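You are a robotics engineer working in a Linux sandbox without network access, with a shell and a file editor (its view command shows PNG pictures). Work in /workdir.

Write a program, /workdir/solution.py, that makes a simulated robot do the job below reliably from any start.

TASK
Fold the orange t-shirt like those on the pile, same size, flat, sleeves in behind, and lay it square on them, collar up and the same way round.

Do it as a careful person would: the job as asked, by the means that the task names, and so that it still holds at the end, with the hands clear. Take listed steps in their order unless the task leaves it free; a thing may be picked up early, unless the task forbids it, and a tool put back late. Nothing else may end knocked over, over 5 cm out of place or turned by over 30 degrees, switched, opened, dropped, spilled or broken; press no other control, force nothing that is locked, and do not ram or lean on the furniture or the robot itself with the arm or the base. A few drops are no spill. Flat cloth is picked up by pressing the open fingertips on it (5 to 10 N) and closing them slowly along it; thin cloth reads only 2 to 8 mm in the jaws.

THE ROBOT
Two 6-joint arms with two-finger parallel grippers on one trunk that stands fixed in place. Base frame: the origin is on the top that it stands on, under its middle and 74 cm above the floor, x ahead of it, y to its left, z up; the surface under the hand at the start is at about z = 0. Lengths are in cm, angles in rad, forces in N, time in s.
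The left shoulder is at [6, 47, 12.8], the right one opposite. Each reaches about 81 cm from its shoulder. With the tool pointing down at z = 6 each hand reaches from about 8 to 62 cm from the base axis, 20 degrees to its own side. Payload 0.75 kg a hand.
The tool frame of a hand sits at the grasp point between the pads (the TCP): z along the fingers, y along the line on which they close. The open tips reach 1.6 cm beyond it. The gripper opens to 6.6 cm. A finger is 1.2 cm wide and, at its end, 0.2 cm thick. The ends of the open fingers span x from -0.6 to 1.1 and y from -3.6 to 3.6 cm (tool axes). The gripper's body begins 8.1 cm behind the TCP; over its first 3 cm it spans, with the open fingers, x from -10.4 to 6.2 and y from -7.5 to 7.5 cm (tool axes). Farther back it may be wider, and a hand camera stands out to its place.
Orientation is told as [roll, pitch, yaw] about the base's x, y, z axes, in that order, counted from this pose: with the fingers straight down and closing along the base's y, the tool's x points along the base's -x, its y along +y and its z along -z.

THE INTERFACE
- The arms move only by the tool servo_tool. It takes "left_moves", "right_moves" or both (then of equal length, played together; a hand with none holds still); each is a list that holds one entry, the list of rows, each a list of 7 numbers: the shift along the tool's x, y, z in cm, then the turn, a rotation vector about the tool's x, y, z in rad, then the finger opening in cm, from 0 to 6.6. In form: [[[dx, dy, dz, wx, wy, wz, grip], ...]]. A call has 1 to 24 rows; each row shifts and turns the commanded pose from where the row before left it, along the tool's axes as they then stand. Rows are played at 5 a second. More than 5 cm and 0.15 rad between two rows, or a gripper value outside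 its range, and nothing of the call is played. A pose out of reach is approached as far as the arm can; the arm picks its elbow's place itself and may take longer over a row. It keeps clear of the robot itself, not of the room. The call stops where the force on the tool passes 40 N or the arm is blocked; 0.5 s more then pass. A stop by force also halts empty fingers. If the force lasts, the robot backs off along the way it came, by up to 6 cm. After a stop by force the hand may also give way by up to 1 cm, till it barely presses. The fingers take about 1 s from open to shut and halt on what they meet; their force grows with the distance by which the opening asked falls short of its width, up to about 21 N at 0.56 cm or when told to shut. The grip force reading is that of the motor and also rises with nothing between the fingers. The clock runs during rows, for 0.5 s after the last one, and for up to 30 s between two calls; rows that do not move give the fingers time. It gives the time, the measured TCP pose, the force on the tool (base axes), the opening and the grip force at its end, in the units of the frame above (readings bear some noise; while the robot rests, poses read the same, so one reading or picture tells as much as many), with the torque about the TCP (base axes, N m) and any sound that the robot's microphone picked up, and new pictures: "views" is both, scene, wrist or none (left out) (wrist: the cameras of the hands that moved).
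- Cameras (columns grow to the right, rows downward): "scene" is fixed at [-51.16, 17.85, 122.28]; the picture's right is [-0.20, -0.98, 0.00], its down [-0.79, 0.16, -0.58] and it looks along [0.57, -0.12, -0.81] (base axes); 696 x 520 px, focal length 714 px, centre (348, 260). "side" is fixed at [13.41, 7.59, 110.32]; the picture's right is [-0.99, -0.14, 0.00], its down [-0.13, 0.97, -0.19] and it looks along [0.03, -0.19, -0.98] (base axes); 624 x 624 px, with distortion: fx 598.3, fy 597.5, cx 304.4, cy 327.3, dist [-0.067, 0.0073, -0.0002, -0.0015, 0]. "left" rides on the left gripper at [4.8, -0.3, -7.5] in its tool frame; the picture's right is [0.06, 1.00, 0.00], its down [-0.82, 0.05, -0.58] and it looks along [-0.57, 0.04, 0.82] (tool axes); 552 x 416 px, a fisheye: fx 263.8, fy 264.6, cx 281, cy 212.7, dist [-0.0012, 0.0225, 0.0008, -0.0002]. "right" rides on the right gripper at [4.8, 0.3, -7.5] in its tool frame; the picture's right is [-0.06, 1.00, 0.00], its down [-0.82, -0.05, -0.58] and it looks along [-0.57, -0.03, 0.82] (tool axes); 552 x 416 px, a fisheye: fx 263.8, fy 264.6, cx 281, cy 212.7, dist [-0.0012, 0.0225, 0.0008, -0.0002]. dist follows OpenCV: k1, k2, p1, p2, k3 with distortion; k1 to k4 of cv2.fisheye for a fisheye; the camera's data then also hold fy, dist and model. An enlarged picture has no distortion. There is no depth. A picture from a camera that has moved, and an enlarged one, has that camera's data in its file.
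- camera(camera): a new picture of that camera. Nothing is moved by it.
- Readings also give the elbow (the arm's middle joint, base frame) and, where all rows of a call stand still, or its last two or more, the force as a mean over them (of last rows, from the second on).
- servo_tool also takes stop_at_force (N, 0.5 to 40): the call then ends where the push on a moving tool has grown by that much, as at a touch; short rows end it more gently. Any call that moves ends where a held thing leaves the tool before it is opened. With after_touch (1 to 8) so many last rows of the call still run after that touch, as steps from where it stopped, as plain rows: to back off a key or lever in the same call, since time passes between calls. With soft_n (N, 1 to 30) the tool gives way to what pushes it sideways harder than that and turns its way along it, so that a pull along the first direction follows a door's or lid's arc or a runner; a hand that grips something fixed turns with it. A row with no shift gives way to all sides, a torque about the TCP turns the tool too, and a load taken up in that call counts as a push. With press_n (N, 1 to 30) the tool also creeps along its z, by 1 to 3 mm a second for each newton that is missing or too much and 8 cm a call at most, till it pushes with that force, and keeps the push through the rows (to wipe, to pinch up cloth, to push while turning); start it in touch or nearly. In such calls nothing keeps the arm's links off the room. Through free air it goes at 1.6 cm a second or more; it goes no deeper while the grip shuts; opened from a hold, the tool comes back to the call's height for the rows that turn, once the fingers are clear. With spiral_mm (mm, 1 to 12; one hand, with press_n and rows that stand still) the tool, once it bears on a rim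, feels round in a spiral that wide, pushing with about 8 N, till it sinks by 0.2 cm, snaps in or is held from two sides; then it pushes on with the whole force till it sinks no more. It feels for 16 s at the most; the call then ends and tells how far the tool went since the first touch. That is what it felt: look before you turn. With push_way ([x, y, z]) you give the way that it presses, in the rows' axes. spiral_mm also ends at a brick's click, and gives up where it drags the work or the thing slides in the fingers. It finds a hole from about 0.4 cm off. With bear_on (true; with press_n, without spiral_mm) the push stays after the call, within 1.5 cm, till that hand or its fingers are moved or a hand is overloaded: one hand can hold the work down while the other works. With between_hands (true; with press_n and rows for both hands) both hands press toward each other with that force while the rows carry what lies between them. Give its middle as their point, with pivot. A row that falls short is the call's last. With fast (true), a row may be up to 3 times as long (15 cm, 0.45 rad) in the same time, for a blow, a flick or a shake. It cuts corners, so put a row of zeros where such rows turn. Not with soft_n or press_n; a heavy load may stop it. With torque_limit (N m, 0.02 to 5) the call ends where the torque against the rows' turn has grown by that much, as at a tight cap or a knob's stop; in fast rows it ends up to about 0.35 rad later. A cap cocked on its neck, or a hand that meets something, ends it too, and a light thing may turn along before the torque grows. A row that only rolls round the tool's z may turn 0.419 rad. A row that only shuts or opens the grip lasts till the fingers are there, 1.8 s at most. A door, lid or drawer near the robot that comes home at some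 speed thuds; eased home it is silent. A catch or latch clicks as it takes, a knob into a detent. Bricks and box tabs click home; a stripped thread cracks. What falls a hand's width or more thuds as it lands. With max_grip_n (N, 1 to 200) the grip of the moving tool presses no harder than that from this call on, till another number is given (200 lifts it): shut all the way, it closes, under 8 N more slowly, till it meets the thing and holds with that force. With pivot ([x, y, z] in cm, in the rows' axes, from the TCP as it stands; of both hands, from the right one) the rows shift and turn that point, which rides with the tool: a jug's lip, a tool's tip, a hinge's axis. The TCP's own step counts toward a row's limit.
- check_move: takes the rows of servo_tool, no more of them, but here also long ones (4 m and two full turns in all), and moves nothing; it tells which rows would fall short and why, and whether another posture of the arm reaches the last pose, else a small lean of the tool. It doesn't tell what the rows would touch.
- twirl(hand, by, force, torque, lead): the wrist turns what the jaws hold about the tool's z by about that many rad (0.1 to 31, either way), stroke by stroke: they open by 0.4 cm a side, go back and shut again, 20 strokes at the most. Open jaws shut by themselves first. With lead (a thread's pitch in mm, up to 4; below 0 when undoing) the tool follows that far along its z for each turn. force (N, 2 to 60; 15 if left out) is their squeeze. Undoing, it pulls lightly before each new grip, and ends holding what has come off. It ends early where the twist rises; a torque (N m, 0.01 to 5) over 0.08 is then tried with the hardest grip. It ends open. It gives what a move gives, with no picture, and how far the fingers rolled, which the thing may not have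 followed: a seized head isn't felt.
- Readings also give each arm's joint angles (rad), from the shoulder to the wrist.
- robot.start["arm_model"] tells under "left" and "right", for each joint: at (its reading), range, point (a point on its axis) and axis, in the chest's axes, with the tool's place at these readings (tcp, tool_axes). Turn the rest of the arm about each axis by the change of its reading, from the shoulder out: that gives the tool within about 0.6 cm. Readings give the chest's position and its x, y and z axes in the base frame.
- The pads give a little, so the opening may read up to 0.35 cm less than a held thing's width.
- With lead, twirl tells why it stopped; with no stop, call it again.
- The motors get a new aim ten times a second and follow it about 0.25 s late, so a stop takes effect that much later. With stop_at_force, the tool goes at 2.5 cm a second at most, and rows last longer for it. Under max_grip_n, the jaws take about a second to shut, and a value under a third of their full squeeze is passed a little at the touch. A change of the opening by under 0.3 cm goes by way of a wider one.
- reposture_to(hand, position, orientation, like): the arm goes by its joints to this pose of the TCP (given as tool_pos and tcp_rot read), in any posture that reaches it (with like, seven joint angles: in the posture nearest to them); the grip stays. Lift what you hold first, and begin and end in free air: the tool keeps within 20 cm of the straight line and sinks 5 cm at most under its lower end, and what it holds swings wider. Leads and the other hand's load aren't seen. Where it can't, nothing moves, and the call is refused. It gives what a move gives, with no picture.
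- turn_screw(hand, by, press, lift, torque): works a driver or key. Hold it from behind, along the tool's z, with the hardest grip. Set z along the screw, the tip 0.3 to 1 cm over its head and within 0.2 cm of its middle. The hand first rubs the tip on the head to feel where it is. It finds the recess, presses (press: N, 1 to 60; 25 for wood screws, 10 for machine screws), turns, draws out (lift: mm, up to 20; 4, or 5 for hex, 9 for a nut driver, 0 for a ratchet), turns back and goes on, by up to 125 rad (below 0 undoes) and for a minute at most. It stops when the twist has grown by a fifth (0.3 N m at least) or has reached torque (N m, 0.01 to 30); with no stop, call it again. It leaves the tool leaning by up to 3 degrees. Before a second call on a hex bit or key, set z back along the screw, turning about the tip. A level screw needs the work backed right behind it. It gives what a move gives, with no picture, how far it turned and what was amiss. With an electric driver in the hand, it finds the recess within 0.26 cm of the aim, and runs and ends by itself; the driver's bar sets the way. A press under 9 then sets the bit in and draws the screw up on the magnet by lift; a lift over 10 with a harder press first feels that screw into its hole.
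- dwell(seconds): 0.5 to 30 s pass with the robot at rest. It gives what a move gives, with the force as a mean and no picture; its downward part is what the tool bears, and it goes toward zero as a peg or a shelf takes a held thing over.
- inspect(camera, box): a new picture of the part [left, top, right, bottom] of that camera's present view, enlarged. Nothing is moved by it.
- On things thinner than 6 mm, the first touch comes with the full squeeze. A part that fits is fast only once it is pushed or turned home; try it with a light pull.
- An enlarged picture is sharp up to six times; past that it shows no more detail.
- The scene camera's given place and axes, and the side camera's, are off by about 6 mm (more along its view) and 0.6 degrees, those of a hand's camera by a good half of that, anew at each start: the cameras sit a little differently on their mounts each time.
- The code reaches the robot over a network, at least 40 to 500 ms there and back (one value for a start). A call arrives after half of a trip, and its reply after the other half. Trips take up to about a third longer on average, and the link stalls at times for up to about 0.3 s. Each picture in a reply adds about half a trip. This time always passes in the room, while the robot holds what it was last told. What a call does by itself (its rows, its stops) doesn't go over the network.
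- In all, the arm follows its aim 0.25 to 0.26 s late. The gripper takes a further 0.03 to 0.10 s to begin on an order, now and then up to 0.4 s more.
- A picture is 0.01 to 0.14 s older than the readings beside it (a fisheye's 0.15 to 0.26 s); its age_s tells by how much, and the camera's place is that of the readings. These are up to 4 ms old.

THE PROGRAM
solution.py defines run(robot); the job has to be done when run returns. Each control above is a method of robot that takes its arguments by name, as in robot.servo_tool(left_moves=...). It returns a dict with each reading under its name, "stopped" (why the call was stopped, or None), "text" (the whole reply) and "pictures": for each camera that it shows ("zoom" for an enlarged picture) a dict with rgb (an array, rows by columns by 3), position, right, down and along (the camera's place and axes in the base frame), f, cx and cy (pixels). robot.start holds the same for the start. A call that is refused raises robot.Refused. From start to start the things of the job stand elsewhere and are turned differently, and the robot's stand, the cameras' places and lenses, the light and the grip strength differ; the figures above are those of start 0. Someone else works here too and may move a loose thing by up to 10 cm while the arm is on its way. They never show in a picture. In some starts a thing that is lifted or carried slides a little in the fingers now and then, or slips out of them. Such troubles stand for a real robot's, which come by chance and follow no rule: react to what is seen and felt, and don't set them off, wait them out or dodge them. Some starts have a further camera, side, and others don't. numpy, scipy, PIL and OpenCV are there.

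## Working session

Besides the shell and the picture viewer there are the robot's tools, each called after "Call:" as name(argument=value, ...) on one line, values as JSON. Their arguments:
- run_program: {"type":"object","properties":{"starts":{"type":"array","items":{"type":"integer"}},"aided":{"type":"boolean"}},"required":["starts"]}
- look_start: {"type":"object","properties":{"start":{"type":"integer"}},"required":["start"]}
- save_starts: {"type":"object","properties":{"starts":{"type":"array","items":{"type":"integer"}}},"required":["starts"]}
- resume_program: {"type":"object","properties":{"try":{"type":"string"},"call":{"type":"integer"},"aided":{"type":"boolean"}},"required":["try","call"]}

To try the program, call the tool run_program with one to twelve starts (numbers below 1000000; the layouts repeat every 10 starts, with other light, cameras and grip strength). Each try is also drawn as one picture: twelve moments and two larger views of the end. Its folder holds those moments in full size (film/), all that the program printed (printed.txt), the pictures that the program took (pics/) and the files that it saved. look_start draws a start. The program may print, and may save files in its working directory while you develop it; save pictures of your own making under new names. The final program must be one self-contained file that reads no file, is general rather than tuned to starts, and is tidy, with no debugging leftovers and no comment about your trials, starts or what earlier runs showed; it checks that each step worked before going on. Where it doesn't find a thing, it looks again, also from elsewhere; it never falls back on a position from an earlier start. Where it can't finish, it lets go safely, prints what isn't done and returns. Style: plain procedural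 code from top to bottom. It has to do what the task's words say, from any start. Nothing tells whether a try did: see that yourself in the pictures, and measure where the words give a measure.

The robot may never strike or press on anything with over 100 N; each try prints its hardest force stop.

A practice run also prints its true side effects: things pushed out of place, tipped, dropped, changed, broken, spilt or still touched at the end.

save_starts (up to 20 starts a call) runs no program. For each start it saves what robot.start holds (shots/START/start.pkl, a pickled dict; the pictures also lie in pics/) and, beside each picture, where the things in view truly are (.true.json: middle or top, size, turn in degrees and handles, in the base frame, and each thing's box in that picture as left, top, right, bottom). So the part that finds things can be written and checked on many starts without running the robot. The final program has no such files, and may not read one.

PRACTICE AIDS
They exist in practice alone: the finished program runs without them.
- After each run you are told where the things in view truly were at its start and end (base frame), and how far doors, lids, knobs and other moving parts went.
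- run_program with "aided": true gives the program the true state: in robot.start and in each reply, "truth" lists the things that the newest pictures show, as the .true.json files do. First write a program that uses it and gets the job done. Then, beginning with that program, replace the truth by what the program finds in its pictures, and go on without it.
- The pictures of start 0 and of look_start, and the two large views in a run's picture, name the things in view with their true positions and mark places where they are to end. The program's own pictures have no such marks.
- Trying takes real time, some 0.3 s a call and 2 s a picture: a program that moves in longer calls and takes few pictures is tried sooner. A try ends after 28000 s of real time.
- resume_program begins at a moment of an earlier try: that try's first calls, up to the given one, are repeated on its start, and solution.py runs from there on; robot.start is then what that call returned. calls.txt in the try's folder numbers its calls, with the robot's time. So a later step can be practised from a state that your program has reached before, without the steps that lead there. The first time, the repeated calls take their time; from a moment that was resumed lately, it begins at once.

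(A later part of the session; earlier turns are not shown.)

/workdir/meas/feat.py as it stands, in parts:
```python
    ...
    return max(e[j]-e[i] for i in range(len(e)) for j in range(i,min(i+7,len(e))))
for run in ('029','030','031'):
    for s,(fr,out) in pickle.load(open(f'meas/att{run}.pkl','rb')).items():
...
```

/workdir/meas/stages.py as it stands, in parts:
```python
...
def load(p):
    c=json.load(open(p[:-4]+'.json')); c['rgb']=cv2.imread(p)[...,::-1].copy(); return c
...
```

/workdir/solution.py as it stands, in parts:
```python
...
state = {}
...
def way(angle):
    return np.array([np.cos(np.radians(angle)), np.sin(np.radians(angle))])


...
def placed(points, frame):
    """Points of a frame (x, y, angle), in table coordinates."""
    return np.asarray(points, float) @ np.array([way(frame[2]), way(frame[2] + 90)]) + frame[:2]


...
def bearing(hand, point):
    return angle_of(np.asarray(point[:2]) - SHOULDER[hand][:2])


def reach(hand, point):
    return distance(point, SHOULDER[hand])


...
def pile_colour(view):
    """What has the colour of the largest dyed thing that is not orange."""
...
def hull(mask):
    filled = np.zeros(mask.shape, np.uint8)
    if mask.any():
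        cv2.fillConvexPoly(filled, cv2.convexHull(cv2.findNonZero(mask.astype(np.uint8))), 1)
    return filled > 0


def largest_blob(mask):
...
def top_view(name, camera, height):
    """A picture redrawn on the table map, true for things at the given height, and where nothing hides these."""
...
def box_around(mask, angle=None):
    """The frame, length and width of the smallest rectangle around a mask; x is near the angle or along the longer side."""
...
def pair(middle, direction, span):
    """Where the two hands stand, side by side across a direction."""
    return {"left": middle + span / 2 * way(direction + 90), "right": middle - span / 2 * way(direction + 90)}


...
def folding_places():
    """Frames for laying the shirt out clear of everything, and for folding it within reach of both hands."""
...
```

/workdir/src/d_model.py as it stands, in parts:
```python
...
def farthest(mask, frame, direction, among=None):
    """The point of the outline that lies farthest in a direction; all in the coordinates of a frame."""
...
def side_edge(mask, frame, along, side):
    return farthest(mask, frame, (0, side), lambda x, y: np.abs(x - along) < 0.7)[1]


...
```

View /workdir/meas/end032.png

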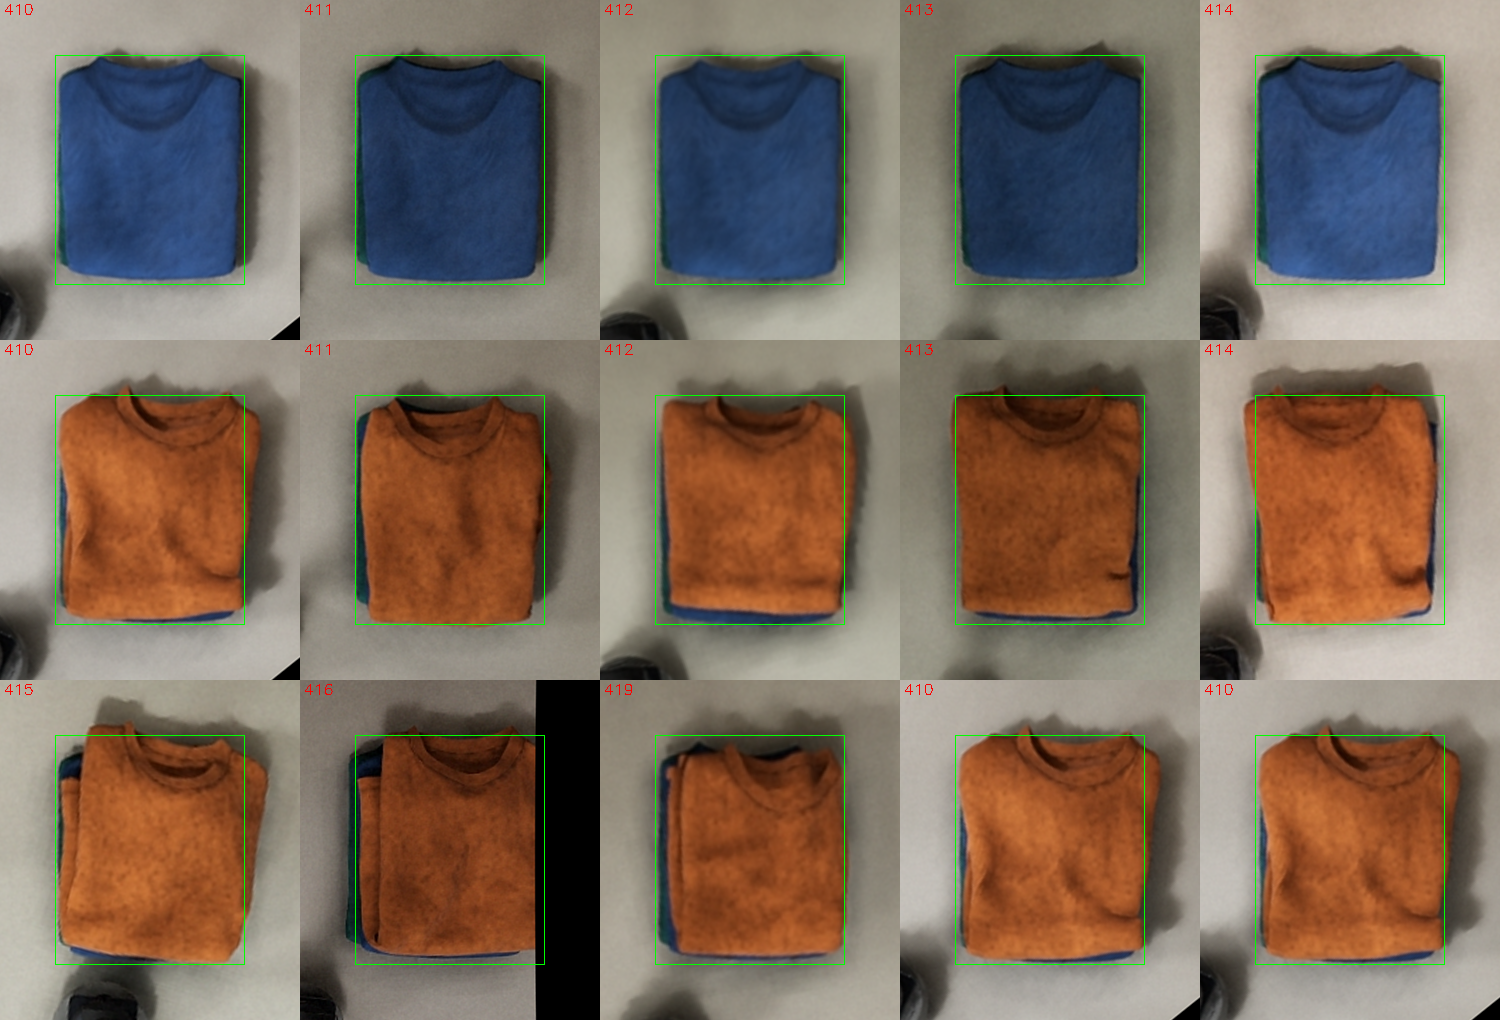

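View /workdir/meas/seq.png

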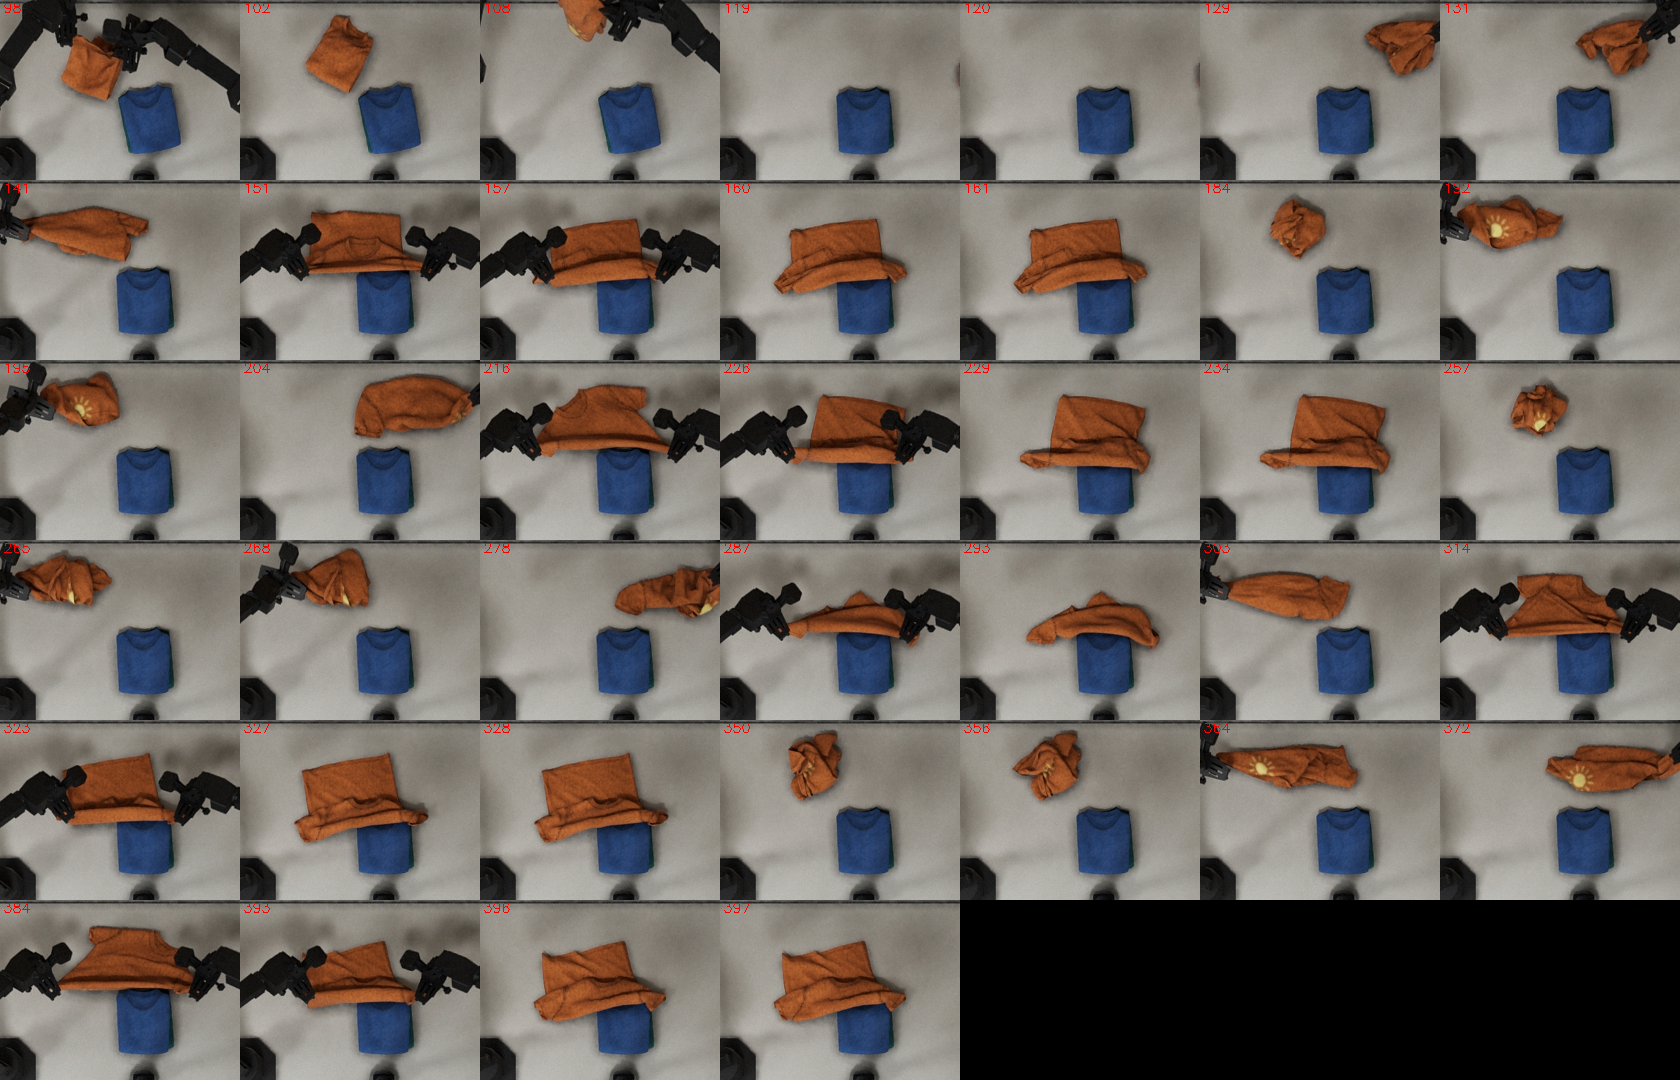

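```bash
cd /workdir; cat > meas/pl.py <<'EOF'
import sys; sys.path.insert(0,'/workdir/meas')
from stages import *
import solution as N
def pile(p):
    v,free=S.top_view('side',load(p),3.7); m=S.largest_blob(S.pile_colour(v)&free); return S.box_around(S.hull(m),0)
L=[f'runs/032_start41{i}/pics/002_side.png' for i in range(10)]+['runs/032_start417/pics/119_side.png','runs/031_start407/pics/002_side.png','runs/031_start407/pics/548_side.png','runs/031_start407/pics/652_side.png','runs/031_start405/pics/002_side.png']
for p in L:
    if not os.path.exists(p): p=p.replace('002_','000_')
    fr,l,w=pile(p); N.state['pile']=dict(frame=fr,length=22.8,width=19.0)
    a,b=N.folding_places(); back=a[2]-180
    e=N.pair(N.placed([-20,0],a),back,29)
    q={h:e[h]-44*N.way(back) for h in e}
    print(p[5:17],p[-12:-9],fr.round(1),a,b,'| left',q['left'].round(1),'reach %.1f bearing %.0f'%(N.reach('left',q['left']),N.bearing('left',q['left'])),'yaw',back+90,'| right',q['right'].round(1),'reach %.1f mast %.1f end %.1f'%(N.reach('right',q['right']),np.linalg.norm(q['right']),N.reach('right',e['right'])))
EOF
python3 meas/pl.py; awk '$1>=132 && $1<=162' runs/032_start417/calls.txt | tr '\n' ';'; echo; awk '$1>=30 && $1<=52' runs/032_start417/calls.txt | tr '\n' ';'; echo; tail -14 runs/032_start417/calls.txt | tr '\n' ';'; echo; cat runs/032_start416/pics/000_side.json; ls runs/032_start416/pics | tail -8; ls runs/032_start417/film
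```

```text
032_start410 002 [21.6 -9.5 26.6] [ 32.  19. 154.] [ 32.  19. 154.] | left [16.8 42.6] reach 11.7 bearing -22 yaw 64.0 | right [ 4.1 16.5] reach 63.5 mast 17.0 end 58.0
032_start411 002 [ 23.  -12.4  31. ] [ 32.   17.5 156. ] [ 32.   17.5 156. ] | left [16.  40.5] reach 11.9 bearing -33 yaw 66.0 | right [ 4.2 14. ] reach 61.0 mast 14.6 end 57.7
032_start412 002 [ 19.1 -13.6  -5.2] [ 31.   15.5 150. ] [ 31.   15.5 150. ] | left [17.5 40.1] reach 13.4 bearing -31 yaw 60.0 | right [ 3.  14.9] reach 62.0 mast 15.2 end 53.2
032_start413 002 [ 19.  -15.6 -19.2] [ 31.5  12.  144. ] [ 31.5  12.  144. ] | left [20.6 37.8] reach 17.2 bearing -32 yaw 54.0 | right [ 3.6 14.4] reach 61.4 mast 14.8 end 48.6
032_start414 002 [ 16.  -15.2  -4.8] [ 31.5  12.  142. ] [ 31.5  12.  142. ] | left [21.5 38.2] reach 17.8 bearing -30 yaw 52.0 | right [ 3.7 15.3] reach 62.4 mast 15.8 end 47.8
032_start415 002 [18.7 -3.1  4.8] [ 32.   23.5 148. ] [ 32.5  18.  158. ] | left [19.3 48.5] reach 13.4 bearing 6 yaw 58.0 | right [ 4.  23.9] reach 71.0 mast 24.2 end 59.3
032_start416 002 [ 19.6 -12.7   5.2] [ 31.5  16.5 154. ] [ 31.5  16.5 154. ] | left [16.3 40.1] reach 12.4 bearing -34 yaw 64.0 | right [ 3.6 14. ] reach 61.0 mast 14.4 end 55.8
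032_start417 002 [22.1 -2.  11.3] [ 32.5  26.  154. ] [ 33.   18.5 160. ] | left [17.3 49.6] reach 11.6 bearing 13 yaw 64.0 | right [ 4.6 23.5] reach 70.5 mast 23.9 end 63.8
032_start418 002 [ 15.9 -17.4 -19.2] [ 31.5  11.  142. ] [ 31.5  11.  142. ] | left [21.5 37.2] reach 18.3 bearing -32 yaw 52.0 | right [ 3.7 14.3] reach 61.4 mast 14.8 end 47.1
032_start419 002 [ 20.9 -12.5  -9.5] [ 30.5  16.  150. ] [ 30.5  16.  150. ] | left [17.  40.6] reach 12.7 bearing -30 yaw 60.0 | right [ 2.5 15.4] reach 62.5 mast 15.6 end 53.2
032_start417 119 [21.6 -0.   0. ] [ 32.5  27.5 148. ] [ 32.5  20.  158. ] | left [19.8 52.5] reach 14.9 bearing 22 yaw 58.0 | right [ 4.5 27.9] reach 74.9 mast 28.3 end 62.8
031_start407 002 [22.2 -2.1 11.3] [ 32.5  26.  154. ] [ 33.   18.5 160. ] | left [17.3 49.6] reach 11.6 bearing 13 yaw 64.0 | right [ 4.6 23.5] reach 70.5 mast 23.9 end 63.8
031_start407 548 [20.8 -2.   3.7] [ 32.5  26.  144. ] [ 32.   19.5 158. ] | left [21.6 51.8] reach 16.3 bearing 17 yaw 54.0 | right [ 4.6 28.4] reach 75.4 mast 28.7 end 60.2
031_start407 652 [19.3 -1.9  2.4] [ 32.5  25.5 150. ] [ 32.5  18.  158. ] | left [19.  50.1] reach 13.3 bearing 13 yaw 60.0 | right [ 4.5 24.9] reach 72.0 mast 25.3 end 61.9
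031_start405 002 [18.5 -4.   5. ] [ 32.   23.5 150. ] [ 32.5  18.  158. ] | left [18.5 48.1] reach 12.5 bearing 5 yaw 60.0 | right [ 4.  22.9] reach 70.0 mast 23.3 end 60.0
132 304.8 s servo_tool;133 309.6 s servo_tool;134 310.4 s servo_tool;135 311.4 s servo_tool;136 313.9 s servo_tool;137 314.7 s servo_tool;138 315.6 s servo_tool;139 318.2 s servo_tool;140 323.7 s servo_tool;141 325.1 s servo_tool;142 330.6 s servo_tool;143 332.6 s servo_tool;144 339.0 s servo_tool;145 341.8 s servo_tool;146 342.6 s servo_tool;147 342.8 s camera;148 342.9 s camera;149 343.1 s camera;150 347.6 s servo_tool;151 349.6 s servo_tool;152 356.6 s servo_tool;153 362.1 s servo_tool;154 367.6 s servo_tool;155 368.6 s servo_tool;156 368.8 s camera;157 374.4 s servo_tool;158 375.4 s servo_tool;159 375.6 s camera;160 379.8 s servo_tool;161 381.2 s servo_tool;162 383.6 s servo_tool;
30 67.0 s servo_tool;31 69.4 s servo_tool;32 69.5 s camera;33 69.8 s camera;34 73.5 s servo_tool;35 75.1 s servo_tool;36 76.1 s servo_tool;37 82.9 s servo_tool;38 87.4 s servo_tool;39 88.2 s servo_tool;40 89.0 s servo_tool;41 94.5 s servo_tool;42 96.5 s servo_tool;43 98.7 s servo_tool;44 101.2 s servo_tool;45 101.4 s camera;46 104.8 s servo_tool;47 106.2 s servo_tool;48 109.0 s servo_tool;49 111.1 s servo_tool;50 113.3 s servo_tool;51 115.5 s servo_tool;52 119.4 s servo_tool;
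352 804.5 s servo_tool;353 809.1 s servo_tool;354 810.0 s servo_tool;355 810.9 s servo_tool;356 813.4 s servo_tool;357 814.4 s servo_tool;358 815.2 s servo_tool;359 817.9 s servo_tool;360 823.3 s servo_tool;361 824.7 s servo_tool;362 830.2 s servo_tool;363 832.2 s servo_tool;364 838.6 s servo_tool;365 841.2 s servo_tool;
{"position": [7.19, 20.95, 96.35], "right": [0.1505, -0.9886, 0.0], "down": [-0.9794, -0.1491, -0.1363], "along": [0.1348, 0.0205, -0.9907], "f": 675.3, "cx": 304.4, "cy": 327.3, "fy": 674.3, "dist": [-0.067, 0.0073, -0.0002, -0.0015, 0], "model": "radial", "age_s": 0.113}104_side.json
104_side.png
115_side.json
115_side.png
116_side.json
116_side.png
117_scene.json
117_scene.png
00_0s.png
01_39s.png
02_65s.png
03_101s.png
04_152s.png
05_194s.png
06_287s.png
07_362s.png
08_494s.png
09_646s.png
10_717s.png
11_841s.png
```

```bash
cd /workdir; python3 meas/stages.py 032 410 411 412 413 414 415 417 418 419; for s in 415 418; do ls runs/032_start$s/pics | grep png | tr '\n' ' ' | sed 's/.png//g;s/_side/s/g;s/_left/L/g;s/_right/R/g'; echo; done
```

```text
000L 000R 000_scene 000s 002s 003_scene 005R 009R 012L 013R 014s 015L 023s 024R 034s 037R 046s 049s 050s 052L 052R 067s 068L 077s 078L 087s 089L 096s 097L 097R 103s 108s 111L 111R 115s 128s 129s 130_scene 132R 135R 141L 142R 143s 144_scene 146R 149R 151L 159s 162s 163R 172s 173L 184s 187L 188R 189s 190L 196s 197R 206s 211s 215s 216s 217L 217R 228s 229L 237s 238L 245s 246L 252s 253L 253R 259s 263s 265L 265R 269s 280s 281s 282_scene 286L 287R 288s 289_scene 291R 294R 296L 302s 305s 306R 316L 317R 318s 319L 324s 325R 333s 334L 345s 347R 354s 357s 358L 359R 360s 361L 369s 370R 378L 379R 380s 381L 387s 388R 396s 397L 406s 409L 410R 411s 412L 418s 419R 429s 431R 439s 446L 447R 448s 449L 455s 456R 467s 469R 476s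 479s 480s 481L 481R 492s 493L 500s 501L 507s 508L 515s 516L 522s 523L 523R 528s 532s 534L 534R 539s 549s 550s 551_scene 553R 556R 
000L 000R 000_scene 000s 002s 003L 004R 005s 006L 016s 017R 028s 031R 039s 043s 044_scene 046R 048s 050L 050R 065s 066L 074s 075L 083s 084L 092s 097L 098R 099s 100L 108s 109R 118s 119L 130s 132R 141s 144s 145s 146L 146R 158s 159L 166s 167L 174s 175L 182s 183L 183R 189s 193s 194L 194R 199s 209s 210s 214L 215R 216s 217L 221s 222L 228s 231s 232R 242L 243R 244s 245L 252s 253R 261s 262L 272s 274R 282s 285s 286s 287L 287R 298s 299L 306s 307L 313s 314L 321s 322L 322R 327s 331s 332L 332R 337s 346s 347s 351L 352R 353s 354_scene 355L 360s 363s 364R 
```

View /workdir/meas/st032_0.png

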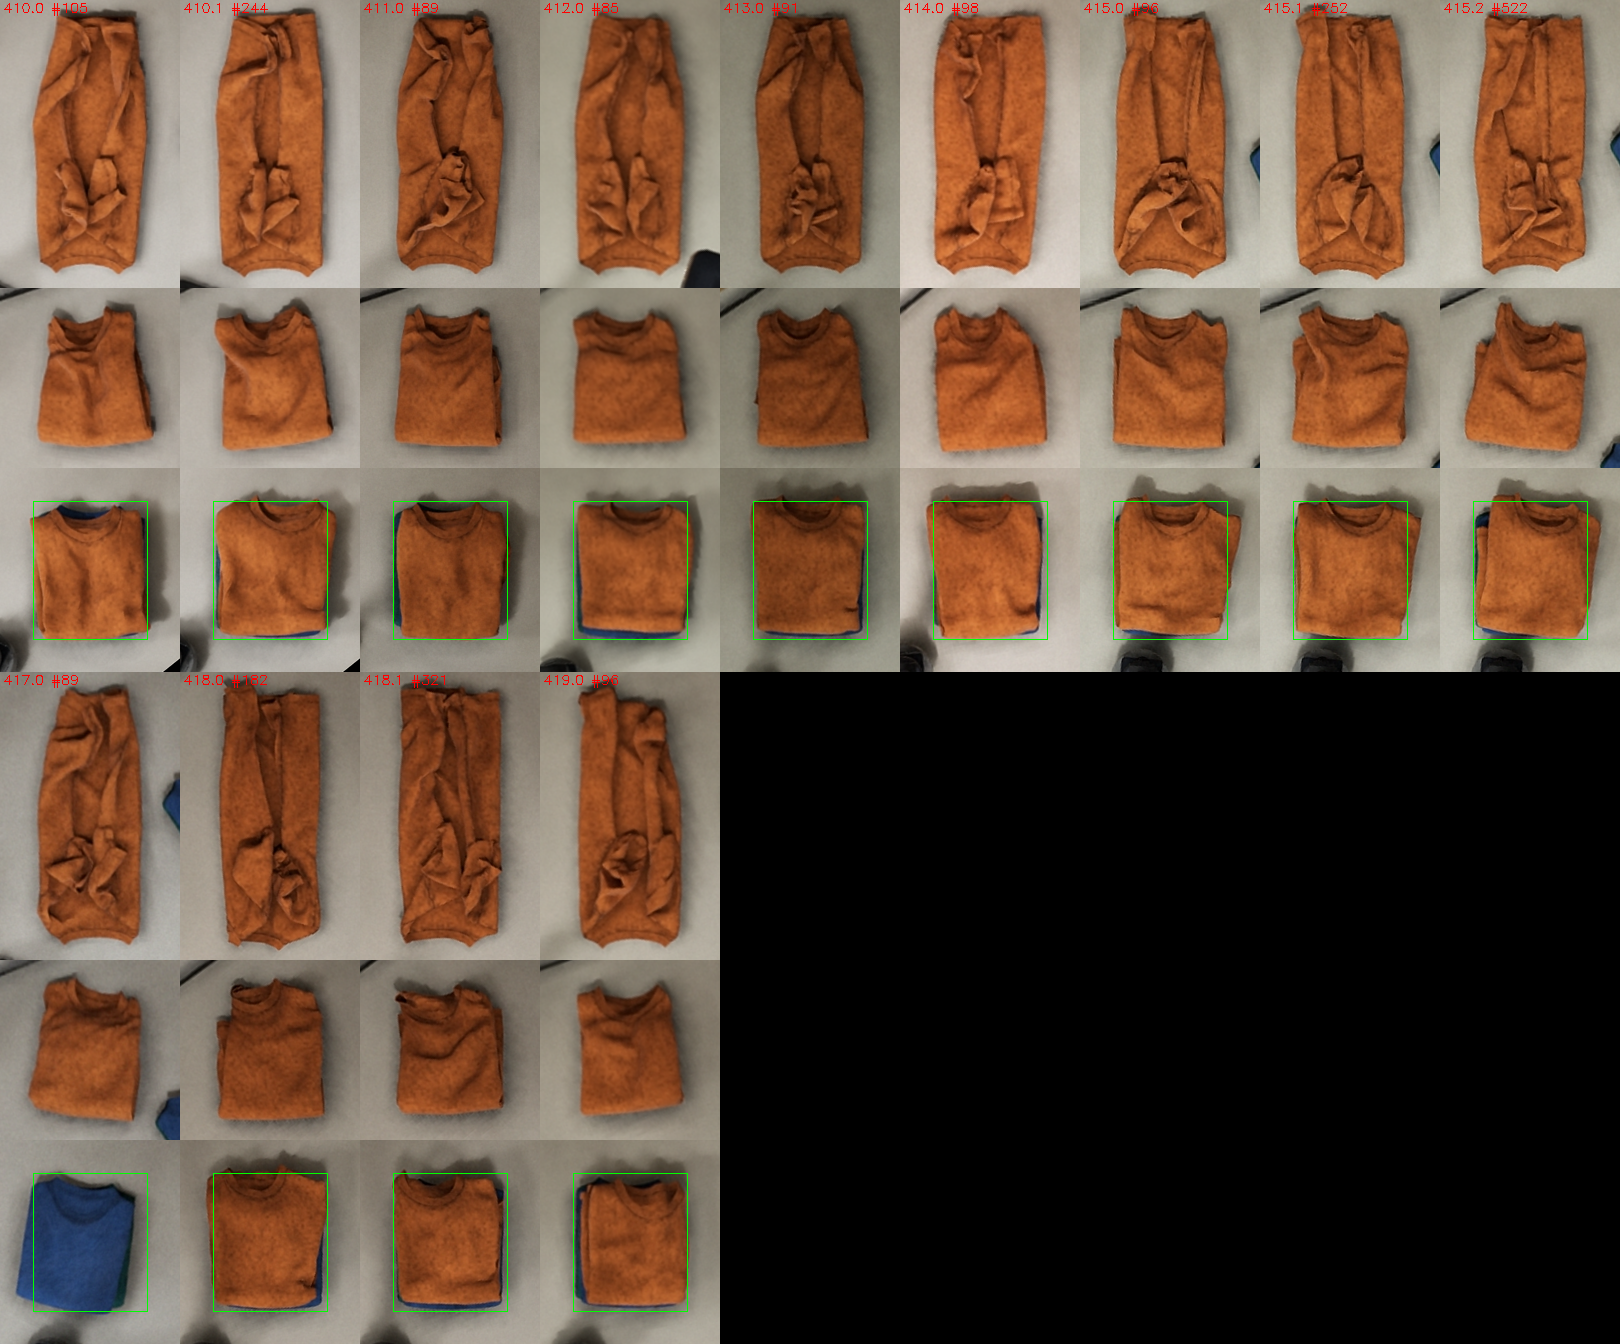

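```bash
cd /workdir; python3 meas/stages.py 032 410 411 412 413 414 415 416 418 419; sed -i "s/for run in ('029','030','031')/for run in ('029','030','031','032')/" meas/feat.py; python3 meas/feat.py | grep '^41'; cat > meas/r2.py <<'EOF'
import sys; sys.path.insert(0,'/workdir/meas')
from stages import *
M,rows=pickle.load(open('meas/feat.pkl','rb')); rows=np.array(rows); names=list(M)
ok=np.array([not(n.startswith('407') and n!='407.0') for n in names]); cl=np.array([n[2] in '57' for n in names])*1.
for lab,A in (('slope',np.c_[rows[:,7],np.ones(len(rows))]),('slope,closer',np.c_[rows[:,7],cl,np.ones(len(rows))])):
    k=np.linalg.lstsq(A[ok],rows[ok,16],rcond=None)[0]; print(lab,k.round(2),rows[ok,16].std().round(2),(rows[ok,16]-A[ok]@k).std().round(2))
print('at',rows[ok,17:19].mean(0),rows[ok&(cl>0),17:19].mean(0))
def ledge(m,f,a):
    al=S.farthest(m,f,(1,0))[0]-np.arange(a,12.1,0.5)
    e=np.array([[s*S.side_edge(m,f,x,s) for s in(1,-1)] for x in al]); return max((e[k:]-e[:-k]).max() for k in range(1,4))
print(' | '.join(f"{n} "+' '.join('%.1f'%ledge(d['m3'],d['f3'],a) for a in (4.5,4,3.5,3)) for n,d in M.items() if ledge(d['m3'],d['f3'],3)>0.8))
EOF
python3 meas/r2.py
```

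```text
410.0 hem  7.5  7.9 mid  9.3  9.0 top  8.7  8.7 col  0.2 | slope  -4.2 ledge 0.8 0.8 col  1.4 | ledge 0.5 0.0 col -0.1 w 18.7 l 22.1 turn   4.1 at -0.6  0.1 par -0.02
410.1 hem  7.6  8.2 mid  9.0  8.7 top  8.6  8.6 col  0.7 | slope  -6.4 ledge 0.4 0.4 col -0.1 | ledge 0.1 0.0 col -1.6 w 20.0 l 23.1 turn   0.0 at  0.7 -1.1 par -0.03
411.0 hem  7.3  7.3 mid  8.7  8.8 top  8.4  8.3 col -0.8 | slope   1.0 ledge 0.2 1.1 col  0.5 | ledge 0.2 1.0 col  1.2 w 19.0 l 23.0 turn  -0.7 at -0.1 -0.6 par  0.13
412.0 hem  7.5  7.5 mid  8.9  8.9 top  8.7  8.7 col  0.1 | slope  -1.9 ledge 0.4 0.3 col  1.1 | ledge 0.0 0.0 col -0.5 w 19.5 l 21.3 turn  -2.1 at  0.4 -0.7 par -0.05
413.0 hem  7.7  7.7 mid  9.0  9.0 top  8.5  8.5 col -0.2 | slope  -1.9 ledge 0.3 0.7 col  1.0 | ledge 0.0 0.1 col -0.3 w 18.9 l 22.9 turn  -0.1 at  0.8  0.4 par -0.08
414.0 hem  8.9  9.0 mid  9.2  9.2 top  8.4  8.3 col  0.1 | slope  -6.5 ledge 0.4 1.3 col  2.0 | ledge 0.0 0.4 col  0.9 w 18.6 l 23.8 turn   4.8 at  0.8  0.4 par  0.12
415.0 hem  7.8  7.9 mid  8.9  9.0 top  9.1  8.9 col -1.5 | slope   2.5 ledge 0.6 0.2 col  1.1 | ledge 0.2 0.0 col  1.0 w 20.8 l 22.6 turn  -4.8 at  0.7 -0.7 par  0.09
415.1 hem  8.4  8.4 mid  8.9  9.0 top  8.8  8.9 col -0.5 | slope  -0.2 ledge 1.0 0.4 col  0.4 | ledge 0.4 0.0 col  0.7 w 20.8 l 23.0 turn  -4.8 at  0.3 -0.6 par  0.09
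415.2 hem  8.3  8.3 mid  8.9  8.9 top  8.4  9.2 col  0.2 | slope   3.6 ledge 2.9 0.6 col  1.1 | ledge 1.5 0.1 col -0.3 w 20.1 l 23.0 turn  -7.9 at  0.7 -0.7 par  0.08
416.0 hem  7.7  7.8 mid  9.2  9.1 top  8.8  8.8 col -0.9 | slope   1.8 ledge 1.0 0.7 col  0.8 | ledge 0.5 0.1 col -1.7 w 17.2 l 22.9 turn   0.1 at  0.9  0.5 par  0.34
418.0 hem  7.9  8.1 mid  8.3  8.2 top  7.6  8.1 col -1.3 | slope  -2.7 ledge 2.5 0.5 col  2.0 | ledge 0.1 0.0 col  1.5 w 20.0 l 23.9 turn   3.9 at  0.8  0.1 par  0.03
418.1 hem  8.3  8.3 mid  8.3  8.3 top  8.1  8.4 col -1.4 | slope  -3.1 ledge 0.2 0.3 col  3.0 | ledge 0.1 0.0 col  3.0 w 18.4 l 21.8 turn  -1.5 at  0.6  0.5 par -0.01
419.0 hem  7.5  6.6 mid  8.0  8.3 top  8.5  8.5 col  0.2 | slope  -4.9 ledge 0.1 0.5 col -0.5 | ledge 0.2 0.3 col -2.2 w 18.0 l 21.1 turn   0.0 at  0.1 -0.8 par  0.09
slope [-0.44 -0.99] 3.32 2.8
slope,closer [-0.25 -3.14  0.1 ] 3.32 2.53
at [ 0.47809314 -0.19182166] [ 0.43705492 -0.28184015]
325.0 2.0 2.0 2.0 2.0 | 343.0 0.9 0.9 0.9 0.9 | 400.0 2.3 2.3 2.3 2.3 | 400.1 2.1 2.1 2.1 2.1 | 403.0 2.4 2.4 2.4 2.4 | 405.3 2.0 2.0 2.0 2.0 | 406.1 0.8 0.8 0.8 0.8 | 407.1 1.2 1.2 1.2 1.2 | 407.2 0.2 0.6 1.1 1.1 | 407.5 0.6 0.8 0.8 0.8 | 415.0 0.2 0.6 0.8 0.8 | 415.2 1.5 1.5 1.5 1.5 | 416.0 0.5 2.1 2.2 2.2 | 418.1 0.1 0.1 0.7 1.1
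```

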